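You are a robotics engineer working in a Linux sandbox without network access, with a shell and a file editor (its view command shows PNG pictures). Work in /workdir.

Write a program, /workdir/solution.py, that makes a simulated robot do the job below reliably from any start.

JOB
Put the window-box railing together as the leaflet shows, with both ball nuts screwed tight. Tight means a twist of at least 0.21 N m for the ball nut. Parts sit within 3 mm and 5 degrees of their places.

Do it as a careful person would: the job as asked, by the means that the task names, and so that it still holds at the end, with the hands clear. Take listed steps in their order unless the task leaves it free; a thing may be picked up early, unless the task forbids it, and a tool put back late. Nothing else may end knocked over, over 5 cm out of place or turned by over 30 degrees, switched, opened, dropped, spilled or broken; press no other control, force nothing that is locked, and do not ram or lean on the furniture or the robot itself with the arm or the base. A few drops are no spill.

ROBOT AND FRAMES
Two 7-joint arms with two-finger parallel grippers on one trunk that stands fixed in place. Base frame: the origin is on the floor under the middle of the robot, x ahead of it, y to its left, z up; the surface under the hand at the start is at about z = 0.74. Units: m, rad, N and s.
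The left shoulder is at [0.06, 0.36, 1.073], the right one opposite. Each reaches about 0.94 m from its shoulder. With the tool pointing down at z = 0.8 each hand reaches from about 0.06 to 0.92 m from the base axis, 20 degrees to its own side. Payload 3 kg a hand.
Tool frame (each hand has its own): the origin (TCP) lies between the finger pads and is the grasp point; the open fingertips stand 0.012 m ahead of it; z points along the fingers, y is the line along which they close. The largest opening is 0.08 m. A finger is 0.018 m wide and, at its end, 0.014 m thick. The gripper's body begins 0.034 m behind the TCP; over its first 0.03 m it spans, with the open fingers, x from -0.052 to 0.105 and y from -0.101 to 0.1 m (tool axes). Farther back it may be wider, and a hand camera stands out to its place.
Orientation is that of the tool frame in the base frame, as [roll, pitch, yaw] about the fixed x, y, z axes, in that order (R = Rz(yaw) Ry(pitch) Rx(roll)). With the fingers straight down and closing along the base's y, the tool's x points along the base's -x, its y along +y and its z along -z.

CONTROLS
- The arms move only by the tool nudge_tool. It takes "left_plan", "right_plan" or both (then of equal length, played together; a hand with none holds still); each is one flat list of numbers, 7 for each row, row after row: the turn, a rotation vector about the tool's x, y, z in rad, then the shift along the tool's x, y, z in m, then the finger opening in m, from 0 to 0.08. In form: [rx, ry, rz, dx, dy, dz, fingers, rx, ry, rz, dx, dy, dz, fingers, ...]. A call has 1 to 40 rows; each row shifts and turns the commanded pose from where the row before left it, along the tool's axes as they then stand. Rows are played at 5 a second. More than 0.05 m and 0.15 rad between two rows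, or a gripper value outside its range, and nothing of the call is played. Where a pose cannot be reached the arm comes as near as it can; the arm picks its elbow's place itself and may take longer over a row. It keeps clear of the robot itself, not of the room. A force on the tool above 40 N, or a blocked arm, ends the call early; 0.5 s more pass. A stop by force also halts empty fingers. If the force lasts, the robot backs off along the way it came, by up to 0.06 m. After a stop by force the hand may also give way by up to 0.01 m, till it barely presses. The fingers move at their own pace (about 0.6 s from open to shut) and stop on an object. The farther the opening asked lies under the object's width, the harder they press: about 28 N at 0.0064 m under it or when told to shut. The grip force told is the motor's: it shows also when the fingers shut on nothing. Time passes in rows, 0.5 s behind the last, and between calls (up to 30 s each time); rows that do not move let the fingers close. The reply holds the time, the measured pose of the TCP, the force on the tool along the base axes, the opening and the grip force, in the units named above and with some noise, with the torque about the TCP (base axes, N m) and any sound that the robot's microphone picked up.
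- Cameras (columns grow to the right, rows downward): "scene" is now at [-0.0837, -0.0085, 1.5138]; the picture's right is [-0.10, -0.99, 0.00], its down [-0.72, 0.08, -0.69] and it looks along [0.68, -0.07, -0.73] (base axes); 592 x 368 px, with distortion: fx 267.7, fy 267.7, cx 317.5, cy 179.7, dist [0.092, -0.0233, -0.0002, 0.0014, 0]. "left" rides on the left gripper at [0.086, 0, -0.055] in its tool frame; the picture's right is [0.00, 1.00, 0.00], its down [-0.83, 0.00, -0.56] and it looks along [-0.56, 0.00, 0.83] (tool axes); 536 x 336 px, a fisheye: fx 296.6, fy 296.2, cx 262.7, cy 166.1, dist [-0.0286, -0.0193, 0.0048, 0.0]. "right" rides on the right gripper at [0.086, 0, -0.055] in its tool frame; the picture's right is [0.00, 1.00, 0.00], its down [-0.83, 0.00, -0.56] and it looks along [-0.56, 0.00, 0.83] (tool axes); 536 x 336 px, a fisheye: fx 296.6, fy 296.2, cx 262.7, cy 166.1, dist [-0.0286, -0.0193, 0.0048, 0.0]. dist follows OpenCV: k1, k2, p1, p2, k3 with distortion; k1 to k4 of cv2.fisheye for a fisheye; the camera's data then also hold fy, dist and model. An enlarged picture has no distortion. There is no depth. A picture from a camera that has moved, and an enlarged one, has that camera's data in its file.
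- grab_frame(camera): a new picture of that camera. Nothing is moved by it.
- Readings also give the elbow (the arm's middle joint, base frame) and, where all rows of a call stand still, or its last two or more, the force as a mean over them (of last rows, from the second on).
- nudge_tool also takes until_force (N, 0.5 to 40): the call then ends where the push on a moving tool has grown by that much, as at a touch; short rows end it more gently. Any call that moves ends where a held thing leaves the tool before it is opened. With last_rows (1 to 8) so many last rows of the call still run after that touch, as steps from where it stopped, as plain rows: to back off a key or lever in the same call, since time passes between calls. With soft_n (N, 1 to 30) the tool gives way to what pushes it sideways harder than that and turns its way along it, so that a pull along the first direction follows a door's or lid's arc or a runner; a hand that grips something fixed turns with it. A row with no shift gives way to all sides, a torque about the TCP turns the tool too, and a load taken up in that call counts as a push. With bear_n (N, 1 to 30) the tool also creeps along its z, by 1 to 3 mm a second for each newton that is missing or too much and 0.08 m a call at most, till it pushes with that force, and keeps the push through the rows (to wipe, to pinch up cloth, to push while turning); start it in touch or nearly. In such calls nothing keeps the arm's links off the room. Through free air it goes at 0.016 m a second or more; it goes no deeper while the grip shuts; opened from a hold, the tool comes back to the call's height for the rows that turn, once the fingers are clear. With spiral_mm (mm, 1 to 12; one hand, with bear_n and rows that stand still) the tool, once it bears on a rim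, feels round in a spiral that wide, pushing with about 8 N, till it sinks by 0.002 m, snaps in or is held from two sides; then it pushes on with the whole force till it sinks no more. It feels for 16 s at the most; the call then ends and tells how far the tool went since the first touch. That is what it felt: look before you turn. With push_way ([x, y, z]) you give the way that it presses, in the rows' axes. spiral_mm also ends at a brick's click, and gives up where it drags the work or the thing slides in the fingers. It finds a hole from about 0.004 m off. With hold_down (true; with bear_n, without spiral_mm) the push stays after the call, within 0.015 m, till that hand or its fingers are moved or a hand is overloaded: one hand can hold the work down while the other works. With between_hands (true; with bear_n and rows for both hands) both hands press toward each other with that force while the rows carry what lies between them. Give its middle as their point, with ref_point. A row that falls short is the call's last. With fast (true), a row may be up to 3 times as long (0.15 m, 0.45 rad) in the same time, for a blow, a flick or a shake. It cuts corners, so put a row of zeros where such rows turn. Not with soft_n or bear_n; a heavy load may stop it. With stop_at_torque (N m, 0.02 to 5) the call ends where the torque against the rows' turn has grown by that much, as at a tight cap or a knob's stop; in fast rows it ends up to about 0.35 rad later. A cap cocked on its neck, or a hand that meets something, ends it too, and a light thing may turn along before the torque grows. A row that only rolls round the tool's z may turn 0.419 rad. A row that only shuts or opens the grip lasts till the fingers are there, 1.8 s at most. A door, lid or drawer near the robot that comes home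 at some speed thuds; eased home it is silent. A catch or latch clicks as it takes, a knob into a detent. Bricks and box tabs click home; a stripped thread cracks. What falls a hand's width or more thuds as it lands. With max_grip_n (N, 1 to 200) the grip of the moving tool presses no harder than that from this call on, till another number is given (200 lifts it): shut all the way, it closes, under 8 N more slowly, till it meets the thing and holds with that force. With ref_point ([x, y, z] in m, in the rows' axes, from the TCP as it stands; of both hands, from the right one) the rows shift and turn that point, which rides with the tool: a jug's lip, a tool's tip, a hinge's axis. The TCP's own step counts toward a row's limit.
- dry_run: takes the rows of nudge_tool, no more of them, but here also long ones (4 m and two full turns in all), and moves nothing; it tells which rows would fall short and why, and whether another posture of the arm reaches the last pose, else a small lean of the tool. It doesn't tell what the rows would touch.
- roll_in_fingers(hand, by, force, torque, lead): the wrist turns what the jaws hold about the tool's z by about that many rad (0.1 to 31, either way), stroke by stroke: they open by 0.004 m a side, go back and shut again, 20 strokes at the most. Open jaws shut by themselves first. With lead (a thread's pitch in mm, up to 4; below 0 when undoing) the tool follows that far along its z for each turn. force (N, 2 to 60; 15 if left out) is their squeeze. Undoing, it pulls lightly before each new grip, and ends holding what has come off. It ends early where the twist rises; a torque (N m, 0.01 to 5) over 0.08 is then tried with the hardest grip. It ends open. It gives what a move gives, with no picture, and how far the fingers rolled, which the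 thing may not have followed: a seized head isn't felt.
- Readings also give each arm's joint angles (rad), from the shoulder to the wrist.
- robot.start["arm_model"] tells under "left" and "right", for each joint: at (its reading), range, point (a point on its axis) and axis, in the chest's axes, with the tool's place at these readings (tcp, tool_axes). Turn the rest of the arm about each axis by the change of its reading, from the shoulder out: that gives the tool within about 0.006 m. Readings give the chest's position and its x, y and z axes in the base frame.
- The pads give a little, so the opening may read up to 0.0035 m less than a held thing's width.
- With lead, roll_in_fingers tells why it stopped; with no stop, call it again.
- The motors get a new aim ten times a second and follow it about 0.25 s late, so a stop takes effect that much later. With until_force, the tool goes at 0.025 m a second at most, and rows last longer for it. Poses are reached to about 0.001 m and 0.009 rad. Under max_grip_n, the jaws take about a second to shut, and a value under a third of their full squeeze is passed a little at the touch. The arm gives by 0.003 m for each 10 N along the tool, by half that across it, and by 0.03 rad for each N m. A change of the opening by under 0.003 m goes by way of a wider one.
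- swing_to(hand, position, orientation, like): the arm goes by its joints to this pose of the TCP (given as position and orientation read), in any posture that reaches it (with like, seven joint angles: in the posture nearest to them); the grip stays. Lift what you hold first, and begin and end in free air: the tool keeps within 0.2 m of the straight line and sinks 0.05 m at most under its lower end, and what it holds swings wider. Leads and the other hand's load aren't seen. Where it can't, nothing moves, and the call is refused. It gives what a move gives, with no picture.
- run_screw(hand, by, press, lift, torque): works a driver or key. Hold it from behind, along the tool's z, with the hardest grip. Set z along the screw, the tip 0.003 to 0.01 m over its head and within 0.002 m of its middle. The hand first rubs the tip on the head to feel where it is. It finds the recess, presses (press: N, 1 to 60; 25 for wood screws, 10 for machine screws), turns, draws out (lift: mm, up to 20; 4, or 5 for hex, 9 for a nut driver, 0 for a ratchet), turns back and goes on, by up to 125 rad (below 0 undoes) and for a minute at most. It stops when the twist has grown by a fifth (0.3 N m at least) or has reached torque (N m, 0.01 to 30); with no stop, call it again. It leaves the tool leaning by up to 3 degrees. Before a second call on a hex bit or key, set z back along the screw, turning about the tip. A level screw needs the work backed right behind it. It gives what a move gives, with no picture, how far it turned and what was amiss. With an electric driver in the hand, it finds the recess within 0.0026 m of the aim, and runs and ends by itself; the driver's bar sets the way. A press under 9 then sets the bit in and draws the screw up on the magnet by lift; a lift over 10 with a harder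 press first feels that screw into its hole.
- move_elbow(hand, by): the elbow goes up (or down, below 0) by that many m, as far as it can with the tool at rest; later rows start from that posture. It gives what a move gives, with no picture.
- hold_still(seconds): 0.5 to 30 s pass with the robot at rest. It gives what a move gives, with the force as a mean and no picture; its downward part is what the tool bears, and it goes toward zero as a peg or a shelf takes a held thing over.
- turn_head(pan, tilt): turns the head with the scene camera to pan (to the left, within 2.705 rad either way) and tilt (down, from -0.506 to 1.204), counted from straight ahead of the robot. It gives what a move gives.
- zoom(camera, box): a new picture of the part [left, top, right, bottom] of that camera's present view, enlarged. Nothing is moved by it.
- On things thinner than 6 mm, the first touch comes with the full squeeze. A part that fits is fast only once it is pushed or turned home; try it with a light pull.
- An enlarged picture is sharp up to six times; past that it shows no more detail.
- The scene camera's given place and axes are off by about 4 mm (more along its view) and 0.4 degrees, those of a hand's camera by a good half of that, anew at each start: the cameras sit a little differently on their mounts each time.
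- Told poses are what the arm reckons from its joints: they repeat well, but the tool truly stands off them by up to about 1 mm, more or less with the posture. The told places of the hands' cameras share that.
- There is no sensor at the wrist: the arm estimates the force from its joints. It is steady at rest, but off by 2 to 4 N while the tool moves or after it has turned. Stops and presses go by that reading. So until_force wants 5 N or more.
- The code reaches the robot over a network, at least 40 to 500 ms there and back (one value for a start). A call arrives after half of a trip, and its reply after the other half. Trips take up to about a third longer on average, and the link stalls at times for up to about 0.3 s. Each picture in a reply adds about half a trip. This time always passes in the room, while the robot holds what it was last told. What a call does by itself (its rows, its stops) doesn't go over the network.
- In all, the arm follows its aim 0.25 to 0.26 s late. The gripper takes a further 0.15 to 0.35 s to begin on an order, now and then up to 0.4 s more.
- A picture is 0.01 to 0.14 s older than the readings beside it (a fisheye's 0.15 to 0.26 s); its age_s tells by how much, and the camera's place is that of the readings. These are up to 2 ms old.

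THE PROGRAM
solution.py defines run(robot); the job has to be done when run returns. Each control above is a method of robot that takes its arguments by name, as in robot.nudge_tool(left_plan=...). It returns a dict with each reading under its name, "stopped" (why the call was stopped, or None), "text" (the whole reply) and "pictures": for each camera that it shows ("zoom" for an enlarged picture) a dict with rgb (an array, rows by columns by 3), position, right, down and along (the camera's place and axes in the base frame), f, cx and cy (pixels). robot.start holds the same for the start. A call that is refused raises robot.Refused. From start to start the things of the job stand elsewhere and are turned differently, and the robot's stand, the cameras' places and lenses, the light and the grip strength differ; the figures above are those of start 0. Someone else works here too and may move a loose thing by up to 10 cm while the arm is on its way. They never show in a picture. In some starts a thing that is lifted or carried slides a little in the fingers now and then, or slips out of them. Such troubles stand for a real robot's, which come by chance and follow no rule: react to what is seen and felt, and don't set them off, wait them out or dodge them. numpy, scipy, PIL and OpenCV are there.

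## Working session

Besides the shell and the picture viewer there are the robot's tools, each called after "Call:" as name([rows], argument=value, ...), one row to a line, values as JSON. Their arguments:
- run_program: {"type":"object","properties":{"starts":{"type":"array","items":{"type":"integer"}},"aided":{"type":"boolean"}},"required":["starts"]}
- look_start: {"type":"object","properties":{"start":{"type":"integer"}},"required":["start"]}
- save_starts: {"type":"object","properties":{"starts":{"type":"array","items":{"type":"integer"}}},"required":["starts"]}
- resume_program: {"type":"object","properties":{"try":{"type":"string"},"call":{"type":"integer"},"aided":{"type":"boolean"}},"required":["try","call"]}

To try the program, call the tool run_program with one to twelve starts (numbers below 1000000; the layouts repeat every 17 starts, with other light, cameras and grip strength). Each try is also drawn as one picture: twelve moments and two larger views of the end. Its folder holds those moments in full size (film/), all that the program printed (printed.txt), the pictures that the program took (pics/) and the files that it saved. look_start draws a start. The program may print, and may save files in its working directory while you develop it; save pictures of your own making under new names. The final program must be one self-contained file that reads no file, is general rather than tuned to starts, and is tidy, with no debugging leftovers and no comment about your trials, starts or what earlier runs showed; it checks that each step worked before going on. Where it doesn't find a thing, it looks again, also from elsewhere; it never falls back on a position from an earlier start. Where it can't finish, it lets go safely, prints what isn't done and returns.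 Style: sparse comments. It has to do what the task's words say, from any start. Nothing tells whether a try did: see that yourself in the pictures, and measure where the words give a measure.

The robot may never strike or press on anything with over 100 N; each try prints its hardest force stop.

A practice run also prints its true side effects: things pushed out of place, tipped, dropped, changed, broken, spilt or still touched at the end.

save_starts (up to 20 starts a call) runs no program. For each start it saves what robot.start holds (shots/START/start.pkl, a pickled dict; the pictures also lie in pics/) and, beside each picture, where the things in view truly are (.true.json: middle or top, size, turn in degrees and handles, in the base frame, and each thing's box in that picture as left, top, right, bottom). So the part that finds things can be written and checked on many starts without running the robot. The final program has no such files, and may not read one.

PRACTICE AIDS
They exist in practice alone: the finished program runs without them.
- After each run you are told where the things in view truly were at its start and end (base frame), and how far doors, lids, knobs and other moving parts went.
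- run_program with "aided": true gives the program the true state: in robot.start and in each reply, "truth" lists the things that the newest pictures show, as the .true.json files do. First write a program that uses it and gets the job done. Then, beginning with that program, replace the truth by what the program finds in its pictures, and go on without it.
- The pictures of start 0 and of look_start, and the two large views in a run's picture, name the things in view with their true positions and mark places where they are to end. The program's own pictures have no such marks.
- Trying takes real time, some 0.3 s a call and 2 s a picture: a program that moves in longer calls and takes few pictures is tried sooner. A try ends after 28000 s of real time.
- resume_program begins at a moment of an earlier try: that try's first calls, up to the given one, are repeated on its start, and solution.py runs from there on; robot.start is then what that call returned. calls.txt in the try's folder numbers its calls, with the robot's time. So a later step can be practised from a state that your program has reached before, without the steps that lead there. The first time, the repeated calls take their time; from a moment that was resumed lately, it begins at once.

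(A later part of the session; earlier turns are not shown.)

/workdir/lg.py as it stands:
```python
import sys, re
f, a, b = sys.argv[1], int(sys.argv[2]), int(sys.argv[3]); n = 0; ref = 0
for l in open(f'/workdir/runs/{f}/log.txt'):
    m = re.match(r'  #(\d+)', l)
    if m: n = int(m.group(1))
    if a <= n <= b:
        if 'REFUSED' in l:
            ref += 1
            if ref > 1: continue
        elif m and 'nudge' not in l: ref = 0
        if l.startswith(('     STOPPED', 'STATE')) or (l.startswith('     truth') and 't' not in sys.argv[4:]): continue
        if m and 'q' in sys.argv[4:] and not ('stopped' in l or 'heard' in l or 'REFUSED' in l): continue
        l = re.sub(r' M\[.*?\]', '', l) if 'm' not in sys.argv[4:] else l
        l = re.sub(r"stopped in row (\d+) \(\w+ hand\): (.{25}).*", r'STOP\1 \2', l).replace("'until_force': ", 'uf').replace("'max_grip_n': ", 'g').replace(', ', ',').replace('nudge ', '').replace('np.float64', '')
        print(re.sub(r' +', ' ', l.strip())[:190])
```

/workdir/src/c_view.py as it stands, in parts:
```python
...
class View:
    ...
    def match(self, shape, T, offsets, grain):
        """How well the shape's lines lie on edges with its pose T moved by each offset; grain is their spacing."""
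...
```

```bash
cd /workdir && python3 lg.py 028_start36 140 172 | cut -c1-170; echo =====; python3 lg.py 028_start48 228 256 q | cut -c1-170; echo ====;  python3 lg.py 028_start49 222 280 q | cut -c1-170
```

```text
#140 261.7 r 3 {uf8} p[0.8142,-0.0869,0.7667] w0.0425 F[0.3,0.2,0.6] q[-0.0,1.0,0.0,0.8,-0.1]
#141 262.6 r 1 {uf8} p[0.8155,-0.0868,0.7659] w0.0425 F[-1.2,1.0,0.3] q[-0.0,1.0,0.0,0.8,-0.1]
#142 264.0 r 2 {g200} p[0.8154,-0.0869,0.7656] w0.0218 F[-1.6,1.1,0.2] q[-0.0,1.0,0.0,0.8,-0.1]
#143 265.1 r 1 p[0.8152,-0.0869,0.7804] w0.0218 F[0.0,0.6,-1.7] q[-0.0,1.0,0.0,0.8,-0.1]
set_down
#144 266.8 r 2 p[0.8155,-0.0869,0.8439] w0.0218 F[0.5,0.6,-1.3] q[-0.0,1.1,0.0,0.9,-0.1]
#145 269.3 swing r p[0.6049,-0.0868,0.8445] w0.0218 F[0.5,2.2,-1.6] q[-0.0,2.1,-0.1,0.4,0.6]
#146 271.3 swing r p[0.5197,0.0441,0.8444] w0.0218 F[-0.7,0.1,0.1] q[-0.0,2.1,-0.2,0.5,0.9]
#147 272.9 r 1 p[0.5191,0.0462,0.8151] w0.0218 F[0.7,0.2,-1.1] q[-0.0,2.1,-0.2,0.4,0.9]
#148 273.8 r 1 p[0.5191,0.0454,0.8058] w0.0218 F[0.2,1.0,-0.5] q[-0.0,2.0,-0.2,0.4,0.9]
#149 276.5 r 9 {uf7} p[0.52,0.046,0.7657] w0.0218 F[-0.5,-1.4,1.2] q[-0.0,2.0,-0.2,0.4,0.9] ["STOP9 the force on the tool cha
#150 277.9 r 2 {g200} p[0.5195,0.0457,0.7658] w0.0329 F[-1.1,-0.7,1.1] q[-0.0,2.0,-0.2,0.4,0.9]
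#151 279.0 r 2 p[0.5115,0.0449,0.8204] w0.0329 F[0.8,-1.0,-1.6] q[-0.0,2.1,-0.2,0.4,0.9]
advance picket -0.112
take picket [0.4665 0.3024 0.8485] yaw -12 tilt 0 left cost 0.25 open 0.032 hand yaw 168 z [ 0.01 -0. -1. ] > yaw -180 z [-0. -0. -1.] at [ 0.59 -0.162 0.785]
#152 286.3 r 4 p[0.5108,0.045,1.0003] w0.0329 F[-2.2,-0.4,0.2] q[0.0,2.0,-0.1,0.8,0.8]
#153 289.7 swing r p[0.2992,-0.6203,1.1499] w0.0329 F[0.3,-0.4,1.2] q[0.0,2.5,0.0,1.3,-0.2]
#154 292.1 swing l p[0.4657,0.303,1.0258] w0.0799 F[1.5,0.4,1.1] q[0.0,2.6,0.0,0.9,-0.1]
fit v028_aim aim picket d[-0.8,0.8,0.0,3.5,3.3,2.7] s 0.97 like 0.70 cl 0.89
#157 295.2 l 2 p[0.4653,0.303,0.9861] w0.0317 F[1.6,0.7,1.9] q[0.0,2.6,-0.0,0.8,-0.1]
#158 297.8 l 3 {uf8} p[0.4657,0.3026,0.9359] w0.0317 F[-0.6,-1.6,0.5] q[0.0,2.7,0.0,0.7,-0.1]
#159 299.3 l 2 {g200} p[0.4657,0.3027,0.9359] w0.012 F[-1.0,-1.6,0.5] q[0.0,2.7,0.0,0.7,-0.1]
#160 300.7 l 4 p[0.4659,0.3029,0.9862] w0.012 F[-1.2,-1.7,-4.8] q[0.0,2.6,0.0,0.8,-0.1]
insert
#161 301.8 l 1 p[0.4658,0.3031,1.0049] w0.012 F[-1.4,-1.3,-4.9] q[0.0,2.6,0.0,0.9,-0.1]
#162 304.2 swing l p[0.5442,-0.0838,1.0045] w0.012 F[-1.1,-0.9,-4.3] q[0.0,1.7,-0.0,1.0,0.7]
#163 305.7 l 4 p[0.5893,-0.162,1.001] w0.012 F[-1.0,-1.5,-2.7] q[0.0,1.2,-0.0,1.2,0.8]
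fit v029_sight measure picket d[-0.1,0.8,-0.4,-4.0,0.4,-0.7] s 0.91 like 0.68 cl 0.73
fit v029_sight measure picket d[-0.3,-1.7,1.2,1.8,-1.3,-0.3] s 0.89 like 0.71 cl 0.73
fit v029_sight sight base d[-0.1,0.3,-0.0,-0.0,-0.0,0.5] s 0.30 cl 0.13
TROUBLE the place for a picket cannot be made out
recover
put_back
set_down
#166 308.5 l 1 p[0.5901,-0.1618,1.0048] w0.012 F[-0.7,-1.1,-3.5] q[0.0,1.2,-0.0,1.2,0.8]
#167 309.9 swing l p[0.5193,-0.1619,1.0052] w0.012 F[0.6,-0.2,-3.4] q[-0.0,1.5,0.0,1.1,0.6]
#168 312.5 swing l p[0.4649,0.3031,1.0055] w0.012 F[-0.7,-1.7,-3.2] q[-0.0,2.6,0.0,0.9,-0.1]
#169 313.3 l 1 p[0.4649,0.3032,0.9866] w0.012 F[-1.5,-0.3,-2.2] q[-0.0,2.6,0.0,0.8,-0.1]
#170 314.1 l 1 p[0.4646,0.303,0.976] w0.012 F[-1.3,-0.8,-2.4] q[0.0,2.6,-0.0,0.8,-0.1]
#171 315.0 l 1 p[0.4644,0.3033,0.9761] w0.012 F[-1.5,-1.5,-3.0] q[-0.0,2.6,0.0,0.8,-0.1]
#172 315.9 l 1 p[0.4657,0.3024,0.9764] w0.012 F[-1.4,-0.5,-3.0] q[0.0,2.6,0.0,0.8,-0.1]
=====
fit v039_aim aim picket d[0.1,0.6,-0.0,1.0,0.0,-10.2] s 0.99 like 0.88 cl 0.81
insert
fit v040_sight measure picket d[0.4,0.8,-0.8,-15.9,-0.2,0.2] s 0.89 like 0.68 cl 0.71
fit v040_sight measure picket d[0.6,-2.4,1.0,-5.4,1.3,-0.0] s 0.94 like 0.72 cl 0.71
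fit v040_sight sight base d[-0.6,0.1,-0.0,-0.0,0.0,-1.0] s 0.63 cl 0.52
seated picket 0.0
fit v041_seated seated picket d[-0.4,-0.2,2.1,-0.7,-11.1,-2.1] s 0.95 like 0.87 cl 0.72
-> picket [ 0.589 -0.0001 0.8536] yaw 0 tilt 1
advance picket 0.056
take picket [0.453 0.3358 0.8485] yaw -5 tilt 1 left cost 0.07 open 0.032 hand yaw 175 z [-0.01 0.01 -1. ] > yaw -180 z [ 0. -0. -1.] at [0.59 0.056 0.785]
fit v042_aim aim picket d[-0.0,3.0,-0.0,5.1,-7.0,-11.8] s 0.35 like 0.60 cl 0.29
TROUBLE a picket is not where it was
recover
look_round
missing {}
picket [0.4485 0.3396 0.8485] yaw -6 tilt 0
picket [0.6018 0.3224 0.8485] yaw -6 tilt 0
advance picket 0.056
take picket [0.4485 0.3396 0.8485] yaw -6 tilt 0 left cost 0.07 open 0.032 hand yaw 174 z [-0. 0. -1.] > yaw -180 z [ 0. -0. -1.] at [0.59 0.056 0.785]
fit v044_aim aim picket d[-0.1,0.1,-0.0,0.3,-2.3,9.3] s 0.97 like 0.69 cl 0.88
====
fit v038_aim aim picket d[0.1,0.6,-0.0,-3.1,-1.8,-4.3] s 1.00 like 0.74 cl 0.88
TROUBLE a picket slipped out of the fingers
recover
look_round
missing {}
picket [0.5873 0.3115 0.8485] yaw 0 tilt 0
picket [0.6396 0.3112 0.8485] yaw 0 tilt 0
picket [0.6967 0.3095 0.8485] yaw 0 tilt 0
advance picket 0.0
take picket [0.6396 0.3112 0.8485] yaw 0 tilt 0 left cost 0.07 open 0.032 hand yaw -180 z [-0. 0. -1.] > yaw -180 z [-0. 0. -1.] at [0.691 0.001 0.785]
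fit v040_aim aim picket d[-0.3,-0.1,-0.0,-0.8,-3.0,-11.5] s 1.00 like 0.75 cl 0.88
insert
fit v041_sight measure picket d[-0.3,0.9,-0.5,-4.1,-0.6,0.4] s 0.91 like 0.60 cl 0.69
fit v041_sight measure picket d[-0.3,-0.7,-0.4,-90.1,-0.4,0.4] s 0.88 like 0.61 cl 0.72
fit v041_sight sight base d[0.0,0.3,-0.0,0.0,0.0,-1.3] s 0.66 cl 0.57
seated picket 0.0
fit v042_seated seated picket d[0.1,-0.3,-0.3,-1.0,2.2,-3.5] s 0.96 like 0.82 cl 0.78
-> picket [0.6909 0.0005 0.8512] yaw -0 tilt 0
advance picket 0.056
take picket [0.5873 0.3115 0.8485] yaw 0 tilt 0 left cost 0.06 open 0.032 hand yaw 90 z [-0. -0. -1.] > yaw -180 z [-0. 0. -1.] at [0.691 0.057 0.785]
fit v043_aim aim picket d[0.1,-1.2,-0.0,-5.7,-0.1,-6.9] s 0.89 like 0.37 cl 0.76
insert
fit v044_sight measure picket d[-0.3,2.0,-0.8,-14.8,-0.5,0.7] s 0.92 like 0.68 cl 0.77
fit v044_sight measure picket d[-0.0,-2.5,0.8,-97.7,1.8,-0.8] s 0.85 like 0.76 cl 0.72
fit v044_sight sight base d[0.0,0.8,-0.0,-0.0,-0.0,-0.9] s 0.62 cl 0.56
seated picket 0.056
fit v045_seated seated picket d[-0.1,-0.1,-1.1,-0.5,6.9,-1.2] s 0.93 like 0.89 cl 0.80
-> picket [0.6912 0.0566 0.8504] yaw -0 tilt 0
advance picket 0.112
take picket [0.6967 0.3095 0.8485] yaw 0 tilt 0 left cost 0.06 open 0.032 hand yaw 90 z [-0.01 -0. -1. ] > yaw -180 z [-0. 0. -1.] at [0.691 0.113 0.785]
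fit v046_aim aim picket d[0.0,-0.2,-0.0,-0.4,4.9,4.3] s 0.43 like -0.01 cl 0.04
TROUBLE a picket is not where it was
recover
look_round
missing {}
picket [0.6912 0.3094 0.8485] yaw -1 tilt 0
advance picket 0.112
take picket [0.6912 0.3094 0.8485] yaw -1 tilt 0 left cost 0.20 open 0.032 hand yaw -1 z [-0. -0. -1.] > yaw -180 z [-0. 0. -1.] at [0.691 0.113 0.785]
fit v048_aim aim picket d[-1.7,0.6,-0.0,4.9,7.5,7.0] s 0.98 like 0.30 cl 0.81
```

```bash
cd /workdir && for r in "35 151" "36 291" "36 372" "37 98" "39 423" "41 266" "48 74" "49 99"; do set -- $r; echo "== $r"; python3 lg.py 028_start$1 $(($2-8)) $(($2+9)) | grep -v "swing\|^look_round\|^recover\|^missing\|^fit v.*inspect" | cut -c1-150 | grep -v "^#.* [0-9]* p\[" ; done
```

```text
== 35 151
fit v030_aim settle picket collar d[-0.3,0.7,-0.0,0.0,0.0,9.2] s 0.99 like 0.78 cl 0.89
#147 292.8 r 3 {uf8} p[0.8215,-0.2099,0.7794] w0.0539 F[-0.1,-0.3,-0.7] q[0.0,0.9,0.6,1.1,1.2] ["STOP2 the force on the tool cha
#148 294.4 r 2 {uf8} p[0.8213,-0.2062,0.7727] w0.0539 F[-1.1,1.1,-0.1] q[0.0,0.9,0.6,1.1,1.2] ["STOP2 the force on the tool cha
#149 296.2 r 1 {uf8} p[0.82,-0.1984,0.7607] w0.0539 F[-0.4,0.9,-0.2] q[0.0,0.9,0.6,1.1,1.2] ["STOP1 the force on the tool cha
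#150 297.5 r 2 {g200} p[0.8201,-0.1985,0.7612] w0.0539 F[-0.3,0.4,-0.4] q[0.0,0.9,0.6,1.1,1.2]
TROUBLE the grasp missed a picket collar
inspect picket collar [ 0.8199 -0.1941 0.7484] yaw 69 tilt 0
-> 0.93 picket collar [ 0.8199 -0.1943 0.7484] yaw 68 tilt 0 [-0. -0. 1.]
picket collar [ 0.8199 -0.1943 0.7484] yaw 68 tilt 0
advance picket -0.112
carry finial [0.7936 0.0068 0.7677] yaw 10 tilt 0 right cost 0.61 open 0.042 hand yaw 10 z [ 0.29 0.05 -0.96] > yaw -0 z [ 0.3 -0. -0.96] at [0.569 0.
take finial [0.7936 0.0068 0.7677] yaw 10 tilt 0 right cost 0.61 open 0.042 hand yaw 10 z [ 0.29 0.05 -0.96] > yaw -0 z [ 0.3 -0. -0.96] at [0.569 0.0
fit v033_aim settle finial d[-0.5,-0.4,0.0,-0.0,-0.0,54.9] s 0.96 like 0.92 cl 0.87
#160 325.2 r 3 {uf8} p[0.7929,0.0061,0.7665] w0.0419 F[-1.8,-0.6,1.6] q[0.0,1.1,-0.1,0.6,-2.8]
== 36 291
#289 491.3 l 12 {uf8} p[0.2854,-0.2604,0.9641] w0.0458 F[0.0,0.1,0.0] q[0.0,1.9,-0.6,0.8,-1.6] ['left hand out of reach,approached as far as the arm c
#290 492.3 l 2 {g200} p[0.2854,-0.2604,0.9641] w0.0458 F[-0.1,0.0,0.1] q[0.0,1.9,-0.6,0.8,-1.6]
TROUBLE the grasp missed a picket collar
inspect picket collar [ 0.3705 -0.2702 0.7484] yaw -6 tilt 0
-> 0.77 picket collar [ 0.3705 -0.2706 0.7484] yaw 84 tilt 0 [-0. -0. 1.]
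inspect finial [ 0.4201 -0.27 0.7677] yaw -2 tilt 0
-> 0.84 finial [ 0.4198 -0.2704 0.7677] yaw 88 tilt 0 [-0. 0. 1.]
picket collar [ 0.3705 -0.2706 0.7484] yaw 84 tilt 0
finial [ 0.4198 -0.2704 0.7677] yaw 88 tilt 0
advance picket collar -0.112
take picket collar [ 0.7435 -0.3778 0.7484] yaw 33 tilt 0 right cost 1.32 open 0.046 hand yaw 33 z [ 0.44 0.29 -0.85] > yaw -2 z [ 0.52 -0.02 -0.85] a
fit v051_aim settle picket collar d[-0.2,0.4,-0.0,0.0,-0.0,-40.6] s 0.88 like 0.84 cl 0.89
== 36 372
#370 650.7 l 11 {uf8} p[0.3038,-0.2261,0.9447] w0.0458 F[0.0,0.0,-0.1] q[0.3,2.0,-0.9,0.8,-1.2] ['left hand out of reach,approached as far as the arm 
#371 651.7 l 2 {g200} p[0.3038,-0.2261,0.9447] w0.0458 F[0.0,0.0,-0.2] q[0.3,2.0,-0.9,0.8,-1.2]
TROUBLE the grasp missed a picket collar
inspect picket collar [ 0.3704 -0.2698 0.7484] yaw -7 tilt 0
-> 0.8 picket collar [ 0.3705 -0.2702 0.7484] yaw 84 tilt 0 [-0. -0. 1.]
inspect finial [ 0.4203 -0.2696 0.7677] yaw -2 tilt 0
-> 0.83 finial [ 0.4198 -0.27 0.7677] yaw 88 tilt 0 [-0. 0. 1.]
picket collar [ 0.3705 -0.2702 0.7484] yaw 84 tilt 0
finial [ 0.4198 -0.27 0.7677] yaw 88 tilt 0
advance picket collar 0.0
take picket collar [ 0.3705 -0.2702 0.7484] yaw 84 tilt 0 left cost 1.61 open 0.046 hand yaw -6 z [ 0.41 -0.05 -0.91] > yaw -2 z [ 0.41 -0.02 -0.91] a
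== 37 98
fit v023_aim settle post collar d[0.1,0.5,0.0,-0.0,-0.0,2.7] s 0.71 like 0.55 cl 0.88
#95 160.3 r 3 {uf8} p[0.4567,-0.2479,0.7559] w0.0489 F[0.3,0.0,-0.2] q[0.2,2.5,1.2,0.2,0.8]
#96 161.9 r 2 {g200} p[0.4567,-0.248,0.756] w0.0 F[0.0,-0.2,-0.5] q[0.2,2.5,1.2,0.2,0.8]
#97 163.6 r 2 {g200} p[0.4567,-0.248,0.756] w0.0487 F[0.2,0.1,0.1] q[0.2,2.5,1.2,0.2,0.8]
TROUBLE the grasp missed a post collar
inspect post collar [ 0.3868 -0.3117 0.7493] yaw 5 tilt 0
-> 0.96 post collar [ 0.3865 -0.3119 0.7493] yaw 5 tilt 0 [-0. 0. 1.]
post collar [ 0.3865 -0.3119 0.7493] yaw 5 tilt 0
advance post collar 0.175
take post collar [ 0.3865 -0.3119 0.7493] yaw 5 tilt 0 right cost 0.91 open 0.059 hand yaw -85 z [ 0.02 -0.29 -0.96] > yaw 0 z [ 0.3 0. -0.96] at [0.5
fit v026_aim settle post collar d[-0.0,0.1,-0.0,0.0,-0.0,-0.0] s 0.76 like 0.53 cl 0.88
#107 183.2 r 3 {uf8} p[0.387,-0.3108,0.7559] w0.0587 F[-1.3,0.0,-0.2] q[-0.2,2.7,-1.1,0.3,-0.4]
== 39 423
fit v062_aim settle ball nut d[-0.2,-0.4,0.0,-0.0,-0.0,2.6] s 0.86 like 0.96 cl 0.93
#419 724.7 r 3 {uf8} p[0.8087,-0.5256,0.7629] w0.052 F[-1.1,-1.0,0.7] q[0.0,1.1,-0.0,0.9,-1.0]
#420 725.5 r 1 {uf8} p[0.8099,-0.5256,0.7646] w0.052 F[-1.4,1.1,-1.4] q[0.0,1.1,-0.0,0.9,-1.0]
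#421 727.3 r 2 {g200} p[0.8097,-0.526,0.7649] w0.0 F[-0.3,0.8,-0.8] q[0.0,1.1,-0.0,0.9,-1.0]
#422 728.8 r 2 {g200} p[0.8097,-0.526,0.7649] w0.0516 F[-0.7,0.9,-0.8] q[0.0,1.1,-0.0,0.9,-1.0]
TROUBLE the grasp missed a ball nut
inspect ball nut [ 0.8618 -0.5025 0.7586] yaw 1 tilt 0
-> 0.88 ball nut [ 0.8621 -0.5022 0.7586] yaw 16 tilt 0 [-0. -0. 1.]
ball nut [ 0.8621 -0.5022 0.7586] yaw 16 tilt 0
advance ball nut -0.175
take ball nut [ 0.8162 -0.3288 0.7586] yaw -1 tilt 0 right cost 0.34 open 0.052 hand yaw -136 z [ 0. -0. -1.] > yaw -180 z [ 0. -0. -1.] at [ 0.691 -0
fit v065_aim settle ball nut d[-0.5,0.4,0.0,-0.0,-0.0,1.0] s 0.92 like 0.96 cl 0.93
#432 743.1 r 3 {uf8} p[0.8156,-0.3292,0.7641] w0.0516 F[-0.2,-2.6,-1.2] q[0.0,1.2,-0.0,0.9,-0.7]
== 41 266
fit v043_aim settle picket collar d[0.1,0.1,-0.0,0.0,-0.0,-6.3] s 0.95 like 0.78 cl 0.90
#263 437.9 l 3 {uf8} p[0.3865,-0.3127,0.7565] w0.046 F[1.7,-0.2,-0.1] q[0.3,1.4,-0.9,0.7,-1.5]
#264 439.4 l 2 {g200} p[0.3866,-0.3126,0.7566] w0.0 F[2.2,0.1,-0.2] q[0.3,1.4,-0.9,0.7,-1.5]
#265 440.8 l 2 {g200} p[0.3866,-0.3126,0.7565] w0.0464 F[2.3,-0.1,-0.3] q[0.3,1.4,-0.9,0.7,-1.5]
TROUBLE the grasp missed a picket collar
inspect picket collar [ 0.4435 -0.3668 0.7484] yaw 51 tilt 0
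-> 0.84 picket collar [ 0.4436 -0.3673 0.7484] yaw 50 tilt 0 [-0. -0. 1.]
picket collar [ 0.4436 -0.3673 0.7484] yaw 50 tilt 0
advance picket collar -0.112
take picket collar [ 0.6901 -0.5047 0.7484] yaw 71 tilt 0 right cost 1.19 open 0.046 hand yaw -109 z [-0.17 -0.49 -0.85] > yaw 0 z [ 0.52 0. -0.85] at
fit v046_aim settle picket collar d[-0.0,-0.4,-0.0,-0.0,0.0,-42.3] s 0.96 like 0.71 cl 0.90
== 48 74
fit v020_aim settle post collar d[0.3,-0.3,0.0,-0.0,0.0,3.4] s 0.81 like 0.56 cl 0.89
#70 113.0 r 3 {uf8} p[0.4775,-0.3176,0.7554] w0.059 F[0.8,-1.1,-1.6] q[-0.1,2.6,-0.4,0.2,-0.8]
#71 113.9 r 1 {uf8} p[0.4765,-0.3189,0.7556] w0.059 F[0.0,-0.5,-0.7] q[-0.1,2.6,-0.4,0.2,-0.8]
#72 115.7 r 2 {g200} p[0.4763,-0.3198,0.7556] w0.0 F[0.2,0.8,-0.7] q[-0.1,2.6,-0.4,0.2,-0.8]
#73 117.4 r 2 {g200} p[0.4763,-0.3198,0.7556] w0.0592 F[0.4,0.9,-0.4] q[-0.1,2.6,-0.4,0.2,-0.8]
TROUBLE the grasp missed a post collar
inspect post collar [ 0.5451 -0.3768 0.7493] yaw 75 tilt 0
-> 0.87 post collar [ 0.545 -0.3772 0.7493] yaw 76 tilt 0 [ 0. -0. 1.]
post collar [ 0.545 -0.3772 0.7493] yaw 76 tilt 0
advance post collar -0.175
take post collar [ 0.545 -0.3772 0.7493] yaw 76 tilt 0 right cost 0.87 open 0.059 hand yaw -104 z [-0.04 -0.14 -0.99] > yaw 90 z [-0. 0.15 -0.99] at [
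fit v023_aim settle post collar d[-0.1,-0.4,0.0,-0.0,0.0,0.6] s 0.85 like 0.55 cl 0.90
#83 138.0 r 3 {uf8} p[0.5456,-0.3774,0.755] w0.0592 F[-0.1,1.0,1.4] q[-0.1,2.4,-0.3,0.3,-1.0]
== 49 99
fit v023_aim settle post collar d[0.0,0.2,-0.0,0.0,0.0,-2.9] s 0.77 like 0.53 cl 0.90
#96 175.5 r 3 {uf8} p[0.6398,-0.3105,0.7561] w0.059 F[0.3,-1.2,-0.6] q[0.1,1.9,0.3,0.7,0.8]
#97 177.3 r 2 {g200} p[0.6397,-0.3108,0.7561] w0.0 F[0.7,0.0,-0.6] q[0.1,1.9,0.3,0.7,0.8]
#98 179.1 r 2 {g200} p[0.6397,-0.3108,0.7561] w0.0592 F[0.6,-0.1,-0.7] q[0.1,1.9,0.3,0.7,0.8]
TROUBLE the grasp missed a post collar
inspect post collar [ 0.6867 -0.3583 0.7493] yaw 11 tilt 0
-> 0.88 post collar [ 0.6865 -0.3586 0.7493] yaw 11 tilt 0 [-0. 0. 1.]
post collar [ 0.6865 -0.3586 0.7493] yaw 11 tilt 0
advance post collar 0.175
take post collar [ 0.6865 -0.3586 0.7493] yaw 11 tilt 0 right cost 1.26 open 0.059 hand yaw 11 z [ 0.51 0.1 -0.85] > yaw 0 z [ 0.52 0. -0.85] at [0.69
fit v026_aim settle post collar d[-0.0,-0.4,-0.0,0.0,-0.0,0.8] s 0.94 like 0.48 cl 0.87
#108 200.4 r 3 {uf8} p[0.6847,-0.3604,0.7571] w0.0592 F[-2.2,-0.9,0.1] q[-0.0,1.9,2.0,0.1,1.1]
```

```bash
cd /workdir && cat > t30.py <<'E'
import re, sys, glob, numpy as np
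for f in sorted(glob.glob(f'runs/{sys.argv[1]}/log.txt')):
    ctx = ''; print(f)
    for l in open(f):
        if l.startswith(('take', 'insert', 'lower', 'screw', 'set_down', 'seated', 'look_round')): ctx = l[:22].strip()
        m = re.match(r'  #(\d+) ([\d.]+) (\w+) (\w).*?p\[(.*?)\] w([\d.]+) F\[(.*?)\]', l)
        if m:
            F = np.array(eval(m.group(7)))
            if np.hypot(*F[:2]) > float(sys.argv[2]) or F[2] > float(sys.argv[2]) + 8 or 'blocked' in l or 'out of reach' in l: print('  ', m.group(1), ctx, m.group(3), m.group(5), F, (re.findall(r"blocked.{30}|out of reach.{130}", l) or [''])[0])
E
python3 t30.py 028_start36 6.5; python3 t30.py 028_start48 6.5; grep -n "sight base\|sight sight" runs/028_start36/log.txt | head -4;  grep -n "sight base" runs/028_start48/log.txt | head -8
```

```text
runs/028_start36/log.txt
   281 take picket collar [ 0 nudge 0.2801, -0.2602, 0.9766 [ 0.2 -0.2  3.3] 
   284 take picket collar [ 0 nudge 0.2853, -0.2604, 0.964 [ 0.  -0.2  2.9] 
   285 take picket collar [ 0 nudge 0.2854, -0.2604, 0.9641 [ 0.  -0.1  3.1] 
   286 take picket collar [ 0 nudge 0.2854, -0.2604, 0.9641 [0.  0.  3.1] 
   287 take picket collar [ 0 nudge 0.2854, -0.2604, 0.9641 [0.1 0.1 3.2] 
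   288 take picket collar [ 0 nudge 0.2854, -0.2604, 0.964 [0.4 0.3 2.9] 
   289 take picket collar [ 0 nudge 0.2854, -0.2604, 0.9641 [0.  0.1 0. ] 
   291 take picket collar [ 0 nudge 0.2854, -0.2604, 0.9641 [-0.2  0.   0.2] 
   307 insert swing 0.5305, -0.379, 0.8704 [ -1.9  -7.6 -10.8] 
   309 insert swing 0.53, -0.2733, 0.8726 [ -2.2  -6.8 -11.5] 
   316 insert nudge 0.5721, -0.1453, 0.9754 [ -2.7  -6.9 -11.8] 
   317 insert nudge 0.5722, -0.1462, 0.9753 [ -2.1  -6.9 -11.8] 
   327 take picket collar [ 0 swing 0.4324, -0.4252, 1.0004 [0.6 7.2 9.5] 
   328 take picket collar [ 0 nudge 0.4315, -0.4247, 0.9601 [ 0.   6.6 10.6] 
   362 take picket collar [ 0 nudge 0.304, -0.225, 0.9468 [-1.6 -0.9 -0.3] 
   365 take picket collar [ 0 nudge 0.3038, -0.2262, 0.9446 [-0.3 -1.3 -0.3] 
   366 take picket collar [ 0 nudge 0.3038, -0.2261, 0.9447 [-0.6 -1.4 -0.2] 
   367 take picket collar [ 0 nudge 0.3038, -0.2261, 0.9447 [-0.6 -1.5 -0.2] 
   368 take picket collar [ 0 nudge 0.3038, -0.2261, 0.9447 [-0.5 -1.6 -0.1] 
   369 take picket collar [ 0 nudge 0.3038, -0.2261, 0.9447 [-0.4 -1.8 -0.3] 
   370 take picket collar [ 0 nudge 0.3038, -0.2261, 0.9447 [ 0.   0.  -0.1] 
   372 take picket collar [ 0 nudge 0.3038, -0.2261, 0.9447 [-0.2 -0.1 -0.1] 
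   385 take picket collar [ 0 nudge 0.2843, -0.2548, 0.9608 [1.2 1.6 0.1] 
runs/028_start48/log.txt
   62  swing 0.5888, 0.1759, 1.0397 [ 1.5  6.5 -0.9] 
   154 set_down swing 0.5443, 0.5139, 0.9992 [-2.8 -6.1 -5.5] 
   155 set_down nudge 0.542, 0.5156, 0.8082 [-1.7 -8.9 -2.4] 
   156 set_down nudge 0.5439, 0.5152, 0.7972 [-0.2 -6.9 -3.1] 
   293 take picket collar [0. swing 0.3616, -0.0245, 0.9999 [ 4.7  6.1 -1.9] 
   294 take picket collar [0. nudge 0.3615, -0.025, 0.9599 [ 1.9  8.5 -2.1] 
   367 take picket collar [ 0 swing 0.2998, 0.6196, 1.1502 [-1.1 -7.5  0.7] 
   385 lower nudge 0.581, 0.0543, 0.8059 [5.3 4.4 2.3] 
   427 insert swing 0.425, 0.1906, 0.8332 [ 3.6  5.5 -6.1] 
   453 take ball nut [ 0.4709 swing 0.2994, 0.62, 1.15 [-1.7 -6.8  1.7] 
   609 take finial [0.7451 0. nudge 0.7531, 0.1299, 0.8163 [-2.6 -6.5  2.2] 
   615 insert nudge 0.7258, 0.1887, 1.0042 [ 1.2  7.1 -4.3] 
   619 insert nudge 0.5893, 0.1117, 0.9838 [ 0.7  6.8 -2.5] 
68:     fit v021_sight sight base d[0.4, -0.8, -0.0, -0.0, -0.0, -0.1] s 0.66 cl 0.89
102:     fit v024_sight sight base d[0.7, -0.3, -0.0, 0.0, -0.0, 0.0] s 0.84 cl 0.80
177:     fit v029_sight sight base d[-0.1, 0.3, -0.0, -0.0, -0.0, 0.5] s 0.30 cl 0.13
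214:     fit v033_sight sight base d[-0.2, 0.2, -0.0, 0.0, -0.0, 0.2] s 0.89 cl 0.66
91:     fit v024_sight sight base d[-1.8, -1.6, -0.0, -0.0, -0.0, -0.2] s 0.98 cl 0.88
145:     fit v028_sight sight base d[-0.3, -1.1, 0.0, -0.0, -0.0, -1.2] s 0.80 cl 0.69
236:     fit v034_sight sight base d[-0.6, -0.6, -0.0, 0.0, -0.0, -0.9] s 0.78 cl 0.63
260:     fit v037_sight sight base d[-0.5, -0.3, 0.0, 0.0, 0.0, 0.1] s 0.63 cl 0.54
283:     fit v040_sight sight base d[-0.6, 0.1, -0.0, -0.0, 0.0, -1.0] s 0.63 cl 0.52
318:     fit v045_sight sight base d[-0.6, 0.3, -0.0, -0.0, -0.0, 0.6] s 0.61 cl 0.54
342:     fit v048_sight sight base d[-0.1, 0.4, -0.0, -0.0, -0.0, 0.4] s 0.63 cl 0.62
524:     fit v066_sight sight base d[-0.4, -0.7, -0.0, -0.0, 0.0, 0.9] s 0.80 cl 0.66
```

```bash
cd /workdir && python3 lg.py 028_start36 100 140 | cut -c1-170; grep "#281 " runs/028_start36/log.txt | cut -c1-700;  python3 lg.py 028_start36 276 283 | cut -c1-170;  python3 lg.py 028_start36 296 310 | cut -c1-170; python3 lg.py 028_start48 140 175 | cut -c1-170
```

```text
#100 167.4 r 1 p[0.6752,-0.3806,0.7711] w0.0386 F[-0.1,1.3,-2.7] q[-0.1,2.0,-0.6,0.3,-1.7]
insert
#101 170.0 r 3 p[0.6755,-0.3801,0.8702] w0.0386 F[0.1,0.2,-2.0] q[-0.0,2.1,-0.5,0.5,-1.9]
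#102 171.9 swing r p[0.6669,0.0808,0.8701] w0.0386 F[1.6,-0.4,-2.2] q[0.0,1.5,-0.3,0.6,-2.2]
#103 173.1 r 3 p[0.6661,0.0789,0.986] w0.0386 F[1.5,-0.8,-3.6] q[0.1,1.5,-0.3,0.8,-2.3]
#104 174.8 r 4 p[0.5891,0.1261,0.9856] w0.0386 F[0.4,-1.6,-2.9] q[0.1,1.7,-0.4,0.8,-2.1]
fit v024_sight measure post collar d[-0.0,-0.8,-1.1,18.0,0.1,1.2] s 0.85 like 0.03 cl 0.66
fit v024_sight measure post collar d[-0.6,-2.1,2.2,-5.5,-1.6,0.8] s 0.76 like 0.03 cl 0.52
fit v024_sight sight base d[0.7,-0.3,-0.0,0.0,-0.0,0.0] s 0.84 cl 0.80
#107 177.3 r 1 p[0.5883,0.1255,0.9671] w0.0386 F[-0.1,-1.3,-0.9] q[0.1,1.7,-0.4,0.8,-2.1]
#108 178.2 r 1 p[0.5883,0.1246,0.9654] w0.0386 F[0.6,-1.2,-1.3] q[0.1,1.7,-0.4,0.7,-2.1]
#109 180.8 r 10 {uf10} p[0.5895,0.1242,0.9186] w0.0386 F[-0.9,1.0,-0.9] q[0.0,1.7,-0.4,0.7,-2.1]
lower
#110 181.9 r 2 {g5} p[0.5894,0.1242,0.9197] w0.0389 F[-1.0,1.3,-0.8] q[0.0,1.7,-0.4,0.7,-2.1]
#111 188.1 r 28 p[0.5824,0.1244,0.9047] w0.0389 F[0.5,0.0,-1.5] q[-0.7,1.8,-1.6,0.6,-0.6]
#112 192.7 r 10 {uf12,g10} p[0.5819,0.1244,0.8076] w0.0389 F[-0.4,-0.8,-1.9] q[-0.6,1.7,-1.7,0.6,-0.5]
#113 194.2 r 2 {g200} p[0.582,0.1244,0.8078] w0.0499 F[0.0,-0.4,-0.9] q[-0.6,1.7,-1.7,0.6,-0.5]
#114 195.2 r 2 p[0.5308,0.1244,0.8277] w0.0499 F[-0.3,-0.5,-3.1] q[-0.6,1.9,-1.7,0.6,-0.5]
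seated post collar 0.175
fit v025_seated seated post collar d[0.3,-0.8,-0.2,0.0,0.0,-0.4] s 0.89 like 0.00 cl 0.69
-> post collar [0.5899 0.1244 0.7947] yaw 0 tilt 0
advance picket -0.112
carry picket collar [ 0.6526 -0.3049 0.7484] yaw 28 tilt 0 right cost 0.71 open 0.046 hand yaw 118 z [-0.19 0.36 -0.91] > yaw 0 z [ 0.41 0. -0.91] at [ 0.52 -0.13 0.74] p
take picket collar [ 0.6526 -0.3049 0.7484] yaw 28 tilt 0 right cost 0.71 open 0.046 hand yaw 118 z [-0.19 0.36 -0.91] > yaw 0 z [ 0.41 0. -0.91] at [ 0.52 -0.13 0.74]
#117 205.8 r 4 p[0.5301,0.1252,1.0004] w0.0499 F[-0.5,0.3,-3.4] q[-0.7,2.0,-1.6,0.7,-0.8]
#118 209.5 swing r p[0.6963,-0.3864,0.9999] w0.0499 F[0.7,6.2,6.6] q[-0.0,1.6,0.3,1.4,0.8]
#119 210.5 r 1 p[0.696,-0.3863,0.9591] w0.0499 F[0.8,3.4,6.3] q[-0.0,1.6,0.4,1.3,0.8]
fit v026_aim settle picket collar d[-0.3,0.3,-0.0,0.0,-0.0,-1.1] s 0.90 like 0.75 cl 0.90
#122 213.9 r 6 p[0.6625,-0.3239,0.8025] w0.0458 F[0.5,4.2,6.5] q[0.0,1.8,0.4,0.9,0.8]
#123 216.6 r 3 {uf8} p[0.6536,-0.3067,0.756] w0.0458 F[-0.5,-0.1,2.2] q[0.1,1.8,0.4,0.8,0.7]
#124 218.5 r 2 {g200} p[0.6536,-0.3072,0.7561] w0.0254 F[-0.8,0.3,0.7] q[0.1,1.8,0.4,0.8,0.7]
#125 219.6 r 2 p[0.6537,-0.3074,0.7711] w0.0254 F[-0.8,0.9,-1.3] q[0.1,1.8,0.4,0.9,0.7]
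set_down
#126 222.8 r 3 p[0.6532,-0.3073,0.8699] w0.0254 F[0.3,0.5,1.1] q[0.0,1.9,0.4,1.0,0.8]
#127 224.5 swing r p[0.5132,-0.3075,0.8695] w0.0254 F[0.6,2.3,0.4] q[0.1,2.4,0.5,0.8,0.7]
#128 229.2 swing r p[0.4379,-0.2689,0.8698] w0.0254 F[-1.8,-1.5,-7.6] q[0.1,2.7,-1.9,0.0,-1.3]
#129 230.6 r 4 p[0.5168,-0.1294,0.8051] w0.0254 F[-3.3,-3.3,-7.7] q[0.2,2.3,-1.6,0.2,-1.2]
#130 231.5 r 1 p[0.518,-0.13,0.7965] w0.0254 F[-1.8,-2.4,-6.6] q[0.1,2.3,-1.7,0.2,-1.2]
#131 234.2 r 9 {uf7} p[0.5185,-0.1295,0.7558] w0.0254 F[0.3,-1.5,-0.3] q[0.2,2.2,-1.8,0.2,-1.0] ["STOP9 the force on the tool cha
#132 235.6 r 2 {g200} p[0.5184,-0.1294,0.7557] w0.0365 F[0.3,-1.4,-0.4] q[0.2,2.2,-1.8,0.2,-1.0]
#133 236.8 r 2 p[0.4947,-0.1301,0.8059] w0.0365 F[0.1,-0.8,-1.2] q[0.2,2.4,-1.7,0.2,-1.2]
advance picket -0.112
carry finial [ 0.8151 -0.086 0.7677] yaw 26 tilt 0 right cost 0.33 open 0.042 hand yaw -154 z [ 0.13 0.07 -0.99] > yaw -180 z [ 0.15 0. -0.99] at [0.52 0.045 0.74 ] finia
take finial [ 0.8151 -0.086 0.7677] yaw 26 tilt 0 right cost 0.33 open 0.042 hand yaw -154 z [ 0.13 0.07 -0.99] > yaw -180 z [ 0.15 0. -0.99] at [0.52 0.045 0.74 ]
#134 250.7 r 5 p[0.4945,-0.1299,0.9995] w0.0365 F[0.2,-0.8,-1.5] q[0.3,2.6,-0.4,0.4,-2.3]
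#135 254.5 swing r p[0.7834,-0.101,0.9992] w0.0365 F[0.4,1.2,2.7] q[-0.0,1.3,0.0,1.0,-0.1]
#136 255.3 r 1 p[0.7832,-0.1021,0.9955] w0.0365 F[1.2,1.4,2.7] q[-0.0,1.3,0.0,1.0,-0.1]
fit v027_aim settle finial d[-0.7,-0.5,-0.0,0.0,-0.0,-25.8] s 0.86 like 0.96 cl 0.89
#139 259.1 r 7 p[0.8091,-0.0893,0.8152] w0.0425 F[1.1,1.5,3.4] q[-0.0,1.1,0.0,0.8,-0.1]
#140 261.7 r 3 {uf8} p[0.8142,-0.0869,0.7667] w0.0425 F[0.3,0.2,0.6] q[-0.0,1.0,0.0,0.8,-0.1]
  #281 484.2 nudge l 1  p[0.2801, -0.2602, 0.9766] w0.0228 F[0.2, -0.2, 3.3] M[0.23, 0.25, 0.17] q[0.0, 1.9, -0.6, 0.8, -1.6] ['left hand out of reach, approached as far as the arm can: row 1 (row 1: the arm would meet the other arm; short by 0.016 m and 0.0 rad)']
#276 476.1 l 2 p[0.5827,0.0775,0.9912] w0.0228 F[0.4,0.0,-0.9] q[0.0,2.0,-0.0,0.9,0.5]
seated picket 0.112
fit v046_seated seated picket d[0.0,0.2,-1.2,-0.5,1.9,1.3] s 0.98 like 0.89 cl 0.83
-> picket [0.5863 0.0775 0.8503] yaw -2 tilt 0
advance picket collar -0.112
take picket collar [ 0.3717 -0.2701 0.7484] yaw -6 tilt 0 left cost 1.24 open 0.046 hand yaw -6 z [ 0.41 -0.04 -0.91] > yaw -2 z [ 0.41 -0.02 -0.91] at [ 0.577 -0.147 0.9
#279 479.6 l 1 p[0.5826,0.0775,1.0003] w0.0228 F[0.5,-0.3,-1.9] q[0.0,2.0,-0.0,0.9,0.5]
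#280 483.3 swing l p[0.2799,-0.2606,0.9999] w0.0228 F[0.8,0.6,3.1] q[0.1,1.9,-0.5,0.9,-1.6]
#281 484.2 l 1 p[0.2801,-0.2602,0.9766] w0.0228 F[0.2,-0.2,3.3] q[0.0,1.9,-0.6,0.8,-1.6] ['left hand out of reach,approached as far as the arm can: row 1 (row 1: the arm 
fit v047_aim settle picket collar d[0.4,0.3,-0.0,0.0,-0.0,-1.5] s 0.95 like 0.80 cl 0.89
#298 510.1 swing r p[0.6512,-0.4384,0.9341] w0.0329 F[0.7,1.1,5.2] q[-0.0,2.2,1.0,0.4,1.5]
fit v051_aim settle picket collar d[-0.2,0.4,-0.0,0.0,-0.0,-40.6] s 0.88 like 0.84 cl 0.89
#301 513.6 r 6 p[0.7183,-0.3921,0.7986] w0.0458 F[0.6,2.1,5.8] q[0.1,1.9,1.2,0.2,1.4]
#302 516.2 r 3 {uf8} p[0.7406,-0.3804,0.7577] w0.0458 F[-0.4,-0.1,-0.5] q[0.1,1.8,1.3,0.2,1.4]
#303 517.1 r 1 {uf8} p[0.7404,-0.3793,0.7572] w0.0458 F[0.2,-0.3,0.0] q[0.1,1.8,1.2,0.2,1.4]
#304 519.2 r 2 {g200} p[0.7403,-0.379,0.7563] w0.0254 F[0.4,-0.4,-0.4] q[0.1,1.8,1.2,0.2,1.4]
#305 520.2 r 1 p[0.7401,-0.3796,0.7715] w0.0254 F[0.7,-0.2,-0.3] q[0.1,1.8,1.2,0.2,1.4]
insert
#306 522.3 r 3 p[0.7402,-0.3789,0.8699] w0.0254 F[-0.2,-0.1,-0.8] q[-0.0,1.9,1.0,0.3,1.7]
#307 531.8 swing r p[0.5305,-0.379,0.8704] w0.0254 F[-1.9,-7.6,-10.8] q[-0.1,2.8,-0.0,-0.4,-3.1]
#308 swing_to REFUSED it found no way there; nothing moved
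#309 533.8 swing r p[0.53,-0.2733,0.8726] w0.0254 F[-2.2,-6.8,-11.5] q[-0.0,2.7,-0.6,-0.2,-2.4]
#310 535.6 swing r p[0.5047,-0.2362,0.8657] w0.0254 F[-2.1,-6.0,-10.0] q[-0.1,2.6,-1.4,-0.1,-1.6]
#140 252.8 r 2 {g200} p[0.5808,0.1738,0.8046] w0.0499 F[-0.6,0.6,-0.5] q[-0.6,1.6,-1.5,0.5,-0.6]
#141 254.0 r 2 p[0.5292,0.1736,0.8246] w0.0499 F[1.4,0.7,0.4] q[-0.6,1.7,-1.5,0.6,-0.6]
seated post collar 0.175
fit v029_seated seated post collar d[-0.8,-0.3,-0.0,0.0,0.0,-0.7] s 0.95 like 0.00 cl 0.71
-> post collar [0.5891 0.1747 0.7948] yaw 0 tilt 0
advance picket -0.112
carry rail [0.4982 0.0189 0.747 ] yaw 0 tilt 0 left cost 0.78 open 0.049 hand yaw 90 z [ 0. -0. -1.] > yaw -180 z [ 0. -0. -1.] at [0.544 0.515 0.74 ] rail [0.5437 0.5149
take rail [0.4982 0.0189 0.747 ] yaw 0 tilt 0 left cost 0.78 open 0.049 hand yaw 90 z [ 0. -0. -1.] > yaw -180 z [ 0. -0. -1.] at [0.544 0.515 0.74 ]
#144 262.6 r 4 p[0.5296,0.1742,1.0001] w0.0499 F[0.7,-0.3,0.4] q[-0.7,1.9,-1.4,0.6,-0.9]
#145 267.9 swing r p[0.3001,-0.6202,1.1502] w0.0499 F[0.6,0.5,-3.4] q[0.0,2.5,0.0,1.3,-0.2]
#146 271.3 swing l p[0.4978,0.0186,0.9997] w0.0799 F[1.0,3.8,1.2] q[0.0,2.1,-0.0,0.9,-0.9]
fit v030_aim settle rail d[0.4,0.5,-0.0,0.0,0.0,-0.1] s 0.88 like 0.59 cl 0.83
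#149 275.0 l 7 p[0.4981,0.0203,0.807] w0.049 F[0.7,5.1,1.2] q[0.0,2.2,-0.0,0.5,-0.9]
#150 277.6 l 3 {uf8} p[0.4984,0.0195,0.7575] w0.049 F[-0.3,-2.3,-1.6] q[0.0,2.2,-0.0,0.4,-0.9]
#151 279.0 l 2 {g200} p[0.498,0.0197,0.7576] w0.0299 F[0.6,-0.8,1.2] q[0.0,2.2,-0.0,0.4,-0.9]
#152 280.1 l 2 p[0.4985,0.019,0.7725] w0.0299 F[2.5,-2.4,-6.4] q[0.0,2.2,-0.0,0.4,-0.9]
set_down
#153 287.0 l 6 p[0.4976,0.0197,0.9992] w0.0299 F[-1.5,-3.4,-6.4] q[0.1,2.1,-0.0,0.9,-0.9]
#154 290.1 swing l p[0.5443,0.5139,0.9992] w0.0299 F[-2.8,-6.1,-5.5] q[-0.4,2.3,-0.0,0.9,-0.3]
#155 292.5 l 5 p[0.542,0.5156,0.8082] w0.0299 F[-1.7,-8.9,-2.4] q[-0.3,2.4,0.3,0.4,-0.5]
#156 293.5 l 1 p[0.5439,0.5152,0.7972] w0.0299 F[-0.2,-6.9,-3.1] q[-0.3,2.3,0.3,0.4,-0.5]
#157 296.4 l 9 {uf7} p[0.5439,0.5145,0.7577] w0.0299 F[-1.7,1.1,-3.1] q[-0.2,2.3,0.3,0.3,-0.6] ["STOP9 the force on the tool cha
#158 297.8 l 2 {g200} p[0.544,0.5145,0.7577] w0.0409 F[-0.2,0.4,1.9] q[-0.2,2.3,0.3,0.3,-0.6]
#159 298.9 l 2 p[0.5435,0.5148,0.8119] w0.0409 F[-0.9,0.2,-0.7] q[-0.3,2.4,0.3,0.4,-0.5]
advance picket -0.112
carry picket collar [ 0.697 -0.0528 0.7484] yaw 27 tilt 0 left cost 0.56 open 0.054 hand yaw 147 z [ 0. -0. -1.] > yaw 90 z [ 0. -0. -1.] at [0.445 0.165 0.74 ] picket co
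take picket collar [ 0.697 -0.0528 0.7484] yaw 27 tilt 0 left cost 0.56 open 0.054 hand yaw 147 z [ 0. -0. -1.] > yaw 90 z [ 0. -0. -1.] at [0.445 0.165 0.74 ]
#160 309.1 l 5 p[0.5426,0.5152,1.0005] w0.0409 F[0.2,0.9,-1.1] q[-0.4,2.3,-0.0,0.9,-0.3]
#161 312.1 swing l p[0.6968,-0.0532,0.9999] w0.0409 F[1.2,3.3,-1.0] q[0.0,1.1,-0.0,1.3,0.0]
fit v031_aim settle picket collar d[0.0,-0.3,-0.0,-0.0,-0.0,1.5] s 0.98 like 0.85 cl 0.87
#164 315.7 l 7 p[0.697,-0.0508,0.8047] w0.0538 F[-0.7,3.1,-0.9] q[0.0,1.2,-0.0,0.9,-0.0]
#165 318.4 l 3 {uf8} p[0.6981,-0.0513,0.7534] w0.0538 F[-0.8,-1.3,1.0] q[0.0,1.1,-0.0,0.9,0.0]
#166 319.9 l 2 {g200} p[0.6979,-0.0512,0.7533] w0.0346 F[0.6,-2.3,0.9] q[0.0,1.1,-0.0,0.9,0.0]
#167 320.9 l 2 p[0.6978,-0.0509,0.7687] w0.0346 F[1.5,0.8,-0.4] q[0.0,1.1,-0.0,0.9,0.0]
set_down
#168 322.6 l 2 p[0.6978,-0.0509,0.8272] w0.0346 F[1.0,-1.5,-1.9] q[0.0,1.2,-0.0,1.0,0.0]
#169 324.9 swing l p[0.4876,-0.0505,0.8288] w0.0346 F[1.8,4.8,-0.9] q[0.0,2.1,-0.0,0.6,-0.8]
#170 326.6 swing l p[0.4447,0.1649,0.8286] w0.0346 F[0.3,3.3,0.2] q[0.0,2.6,-0.0,0.3,-1.1]
#171 327.5 l 1 p[0.4448,0.1649,0.8037] w0.0346 F[3.4,1.3,-0.5] q[0.0,2.6,-0.0,0.3,-1.1]
#172 328.3 l 1 p[0.445,0.1644,0.793] w0.0346 F[1.0,3.2,-1.0] q[0.0,2.6,-0.0,0.2,-1.1]
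#173 331.1 l 9 {uf7} p[0.4453,0.1642,0.7526] w0.0346 F[-0.6,0.3,1.0] q[0.0,2.6,-0.0,0.2,-1.1] ["STOP9 the force on the tool cha
#174 332.4 l 2 {g200} p[0.4453,0.1642,0.7526] w0.0455 F[-0.8,0.3,1.1] q[0.0,2.6,-0.0,0.2,-1.1]
#175 333.6 l 2 p[0.4448,0.1644,0.808] w0.0455 F[0.7,-0.5,0.1] q[0.0,2.6,-0.0,0.3,-1.1]
advance picket -0.112
carry finial [0.6797 0.0274 0.7677] yaw -5 tilt 0 left cost 0.16 open 0.042 hand yaw 85 z [-0. -0. -1.] > yaw 90 z [ 0. -0. -1.] at [0.745 0.131 0.74 ] finial [0.7451 0.1
take finial [0.6797 0.0274 0.7677] yaw -5 tilt 0 left cost 0.16 open 0.042 hand yaw 85 z [-0. -0. -1.] > yaw 90 z [ 0. -0. -1.] at [0.745 0.131 0.74 ]
```

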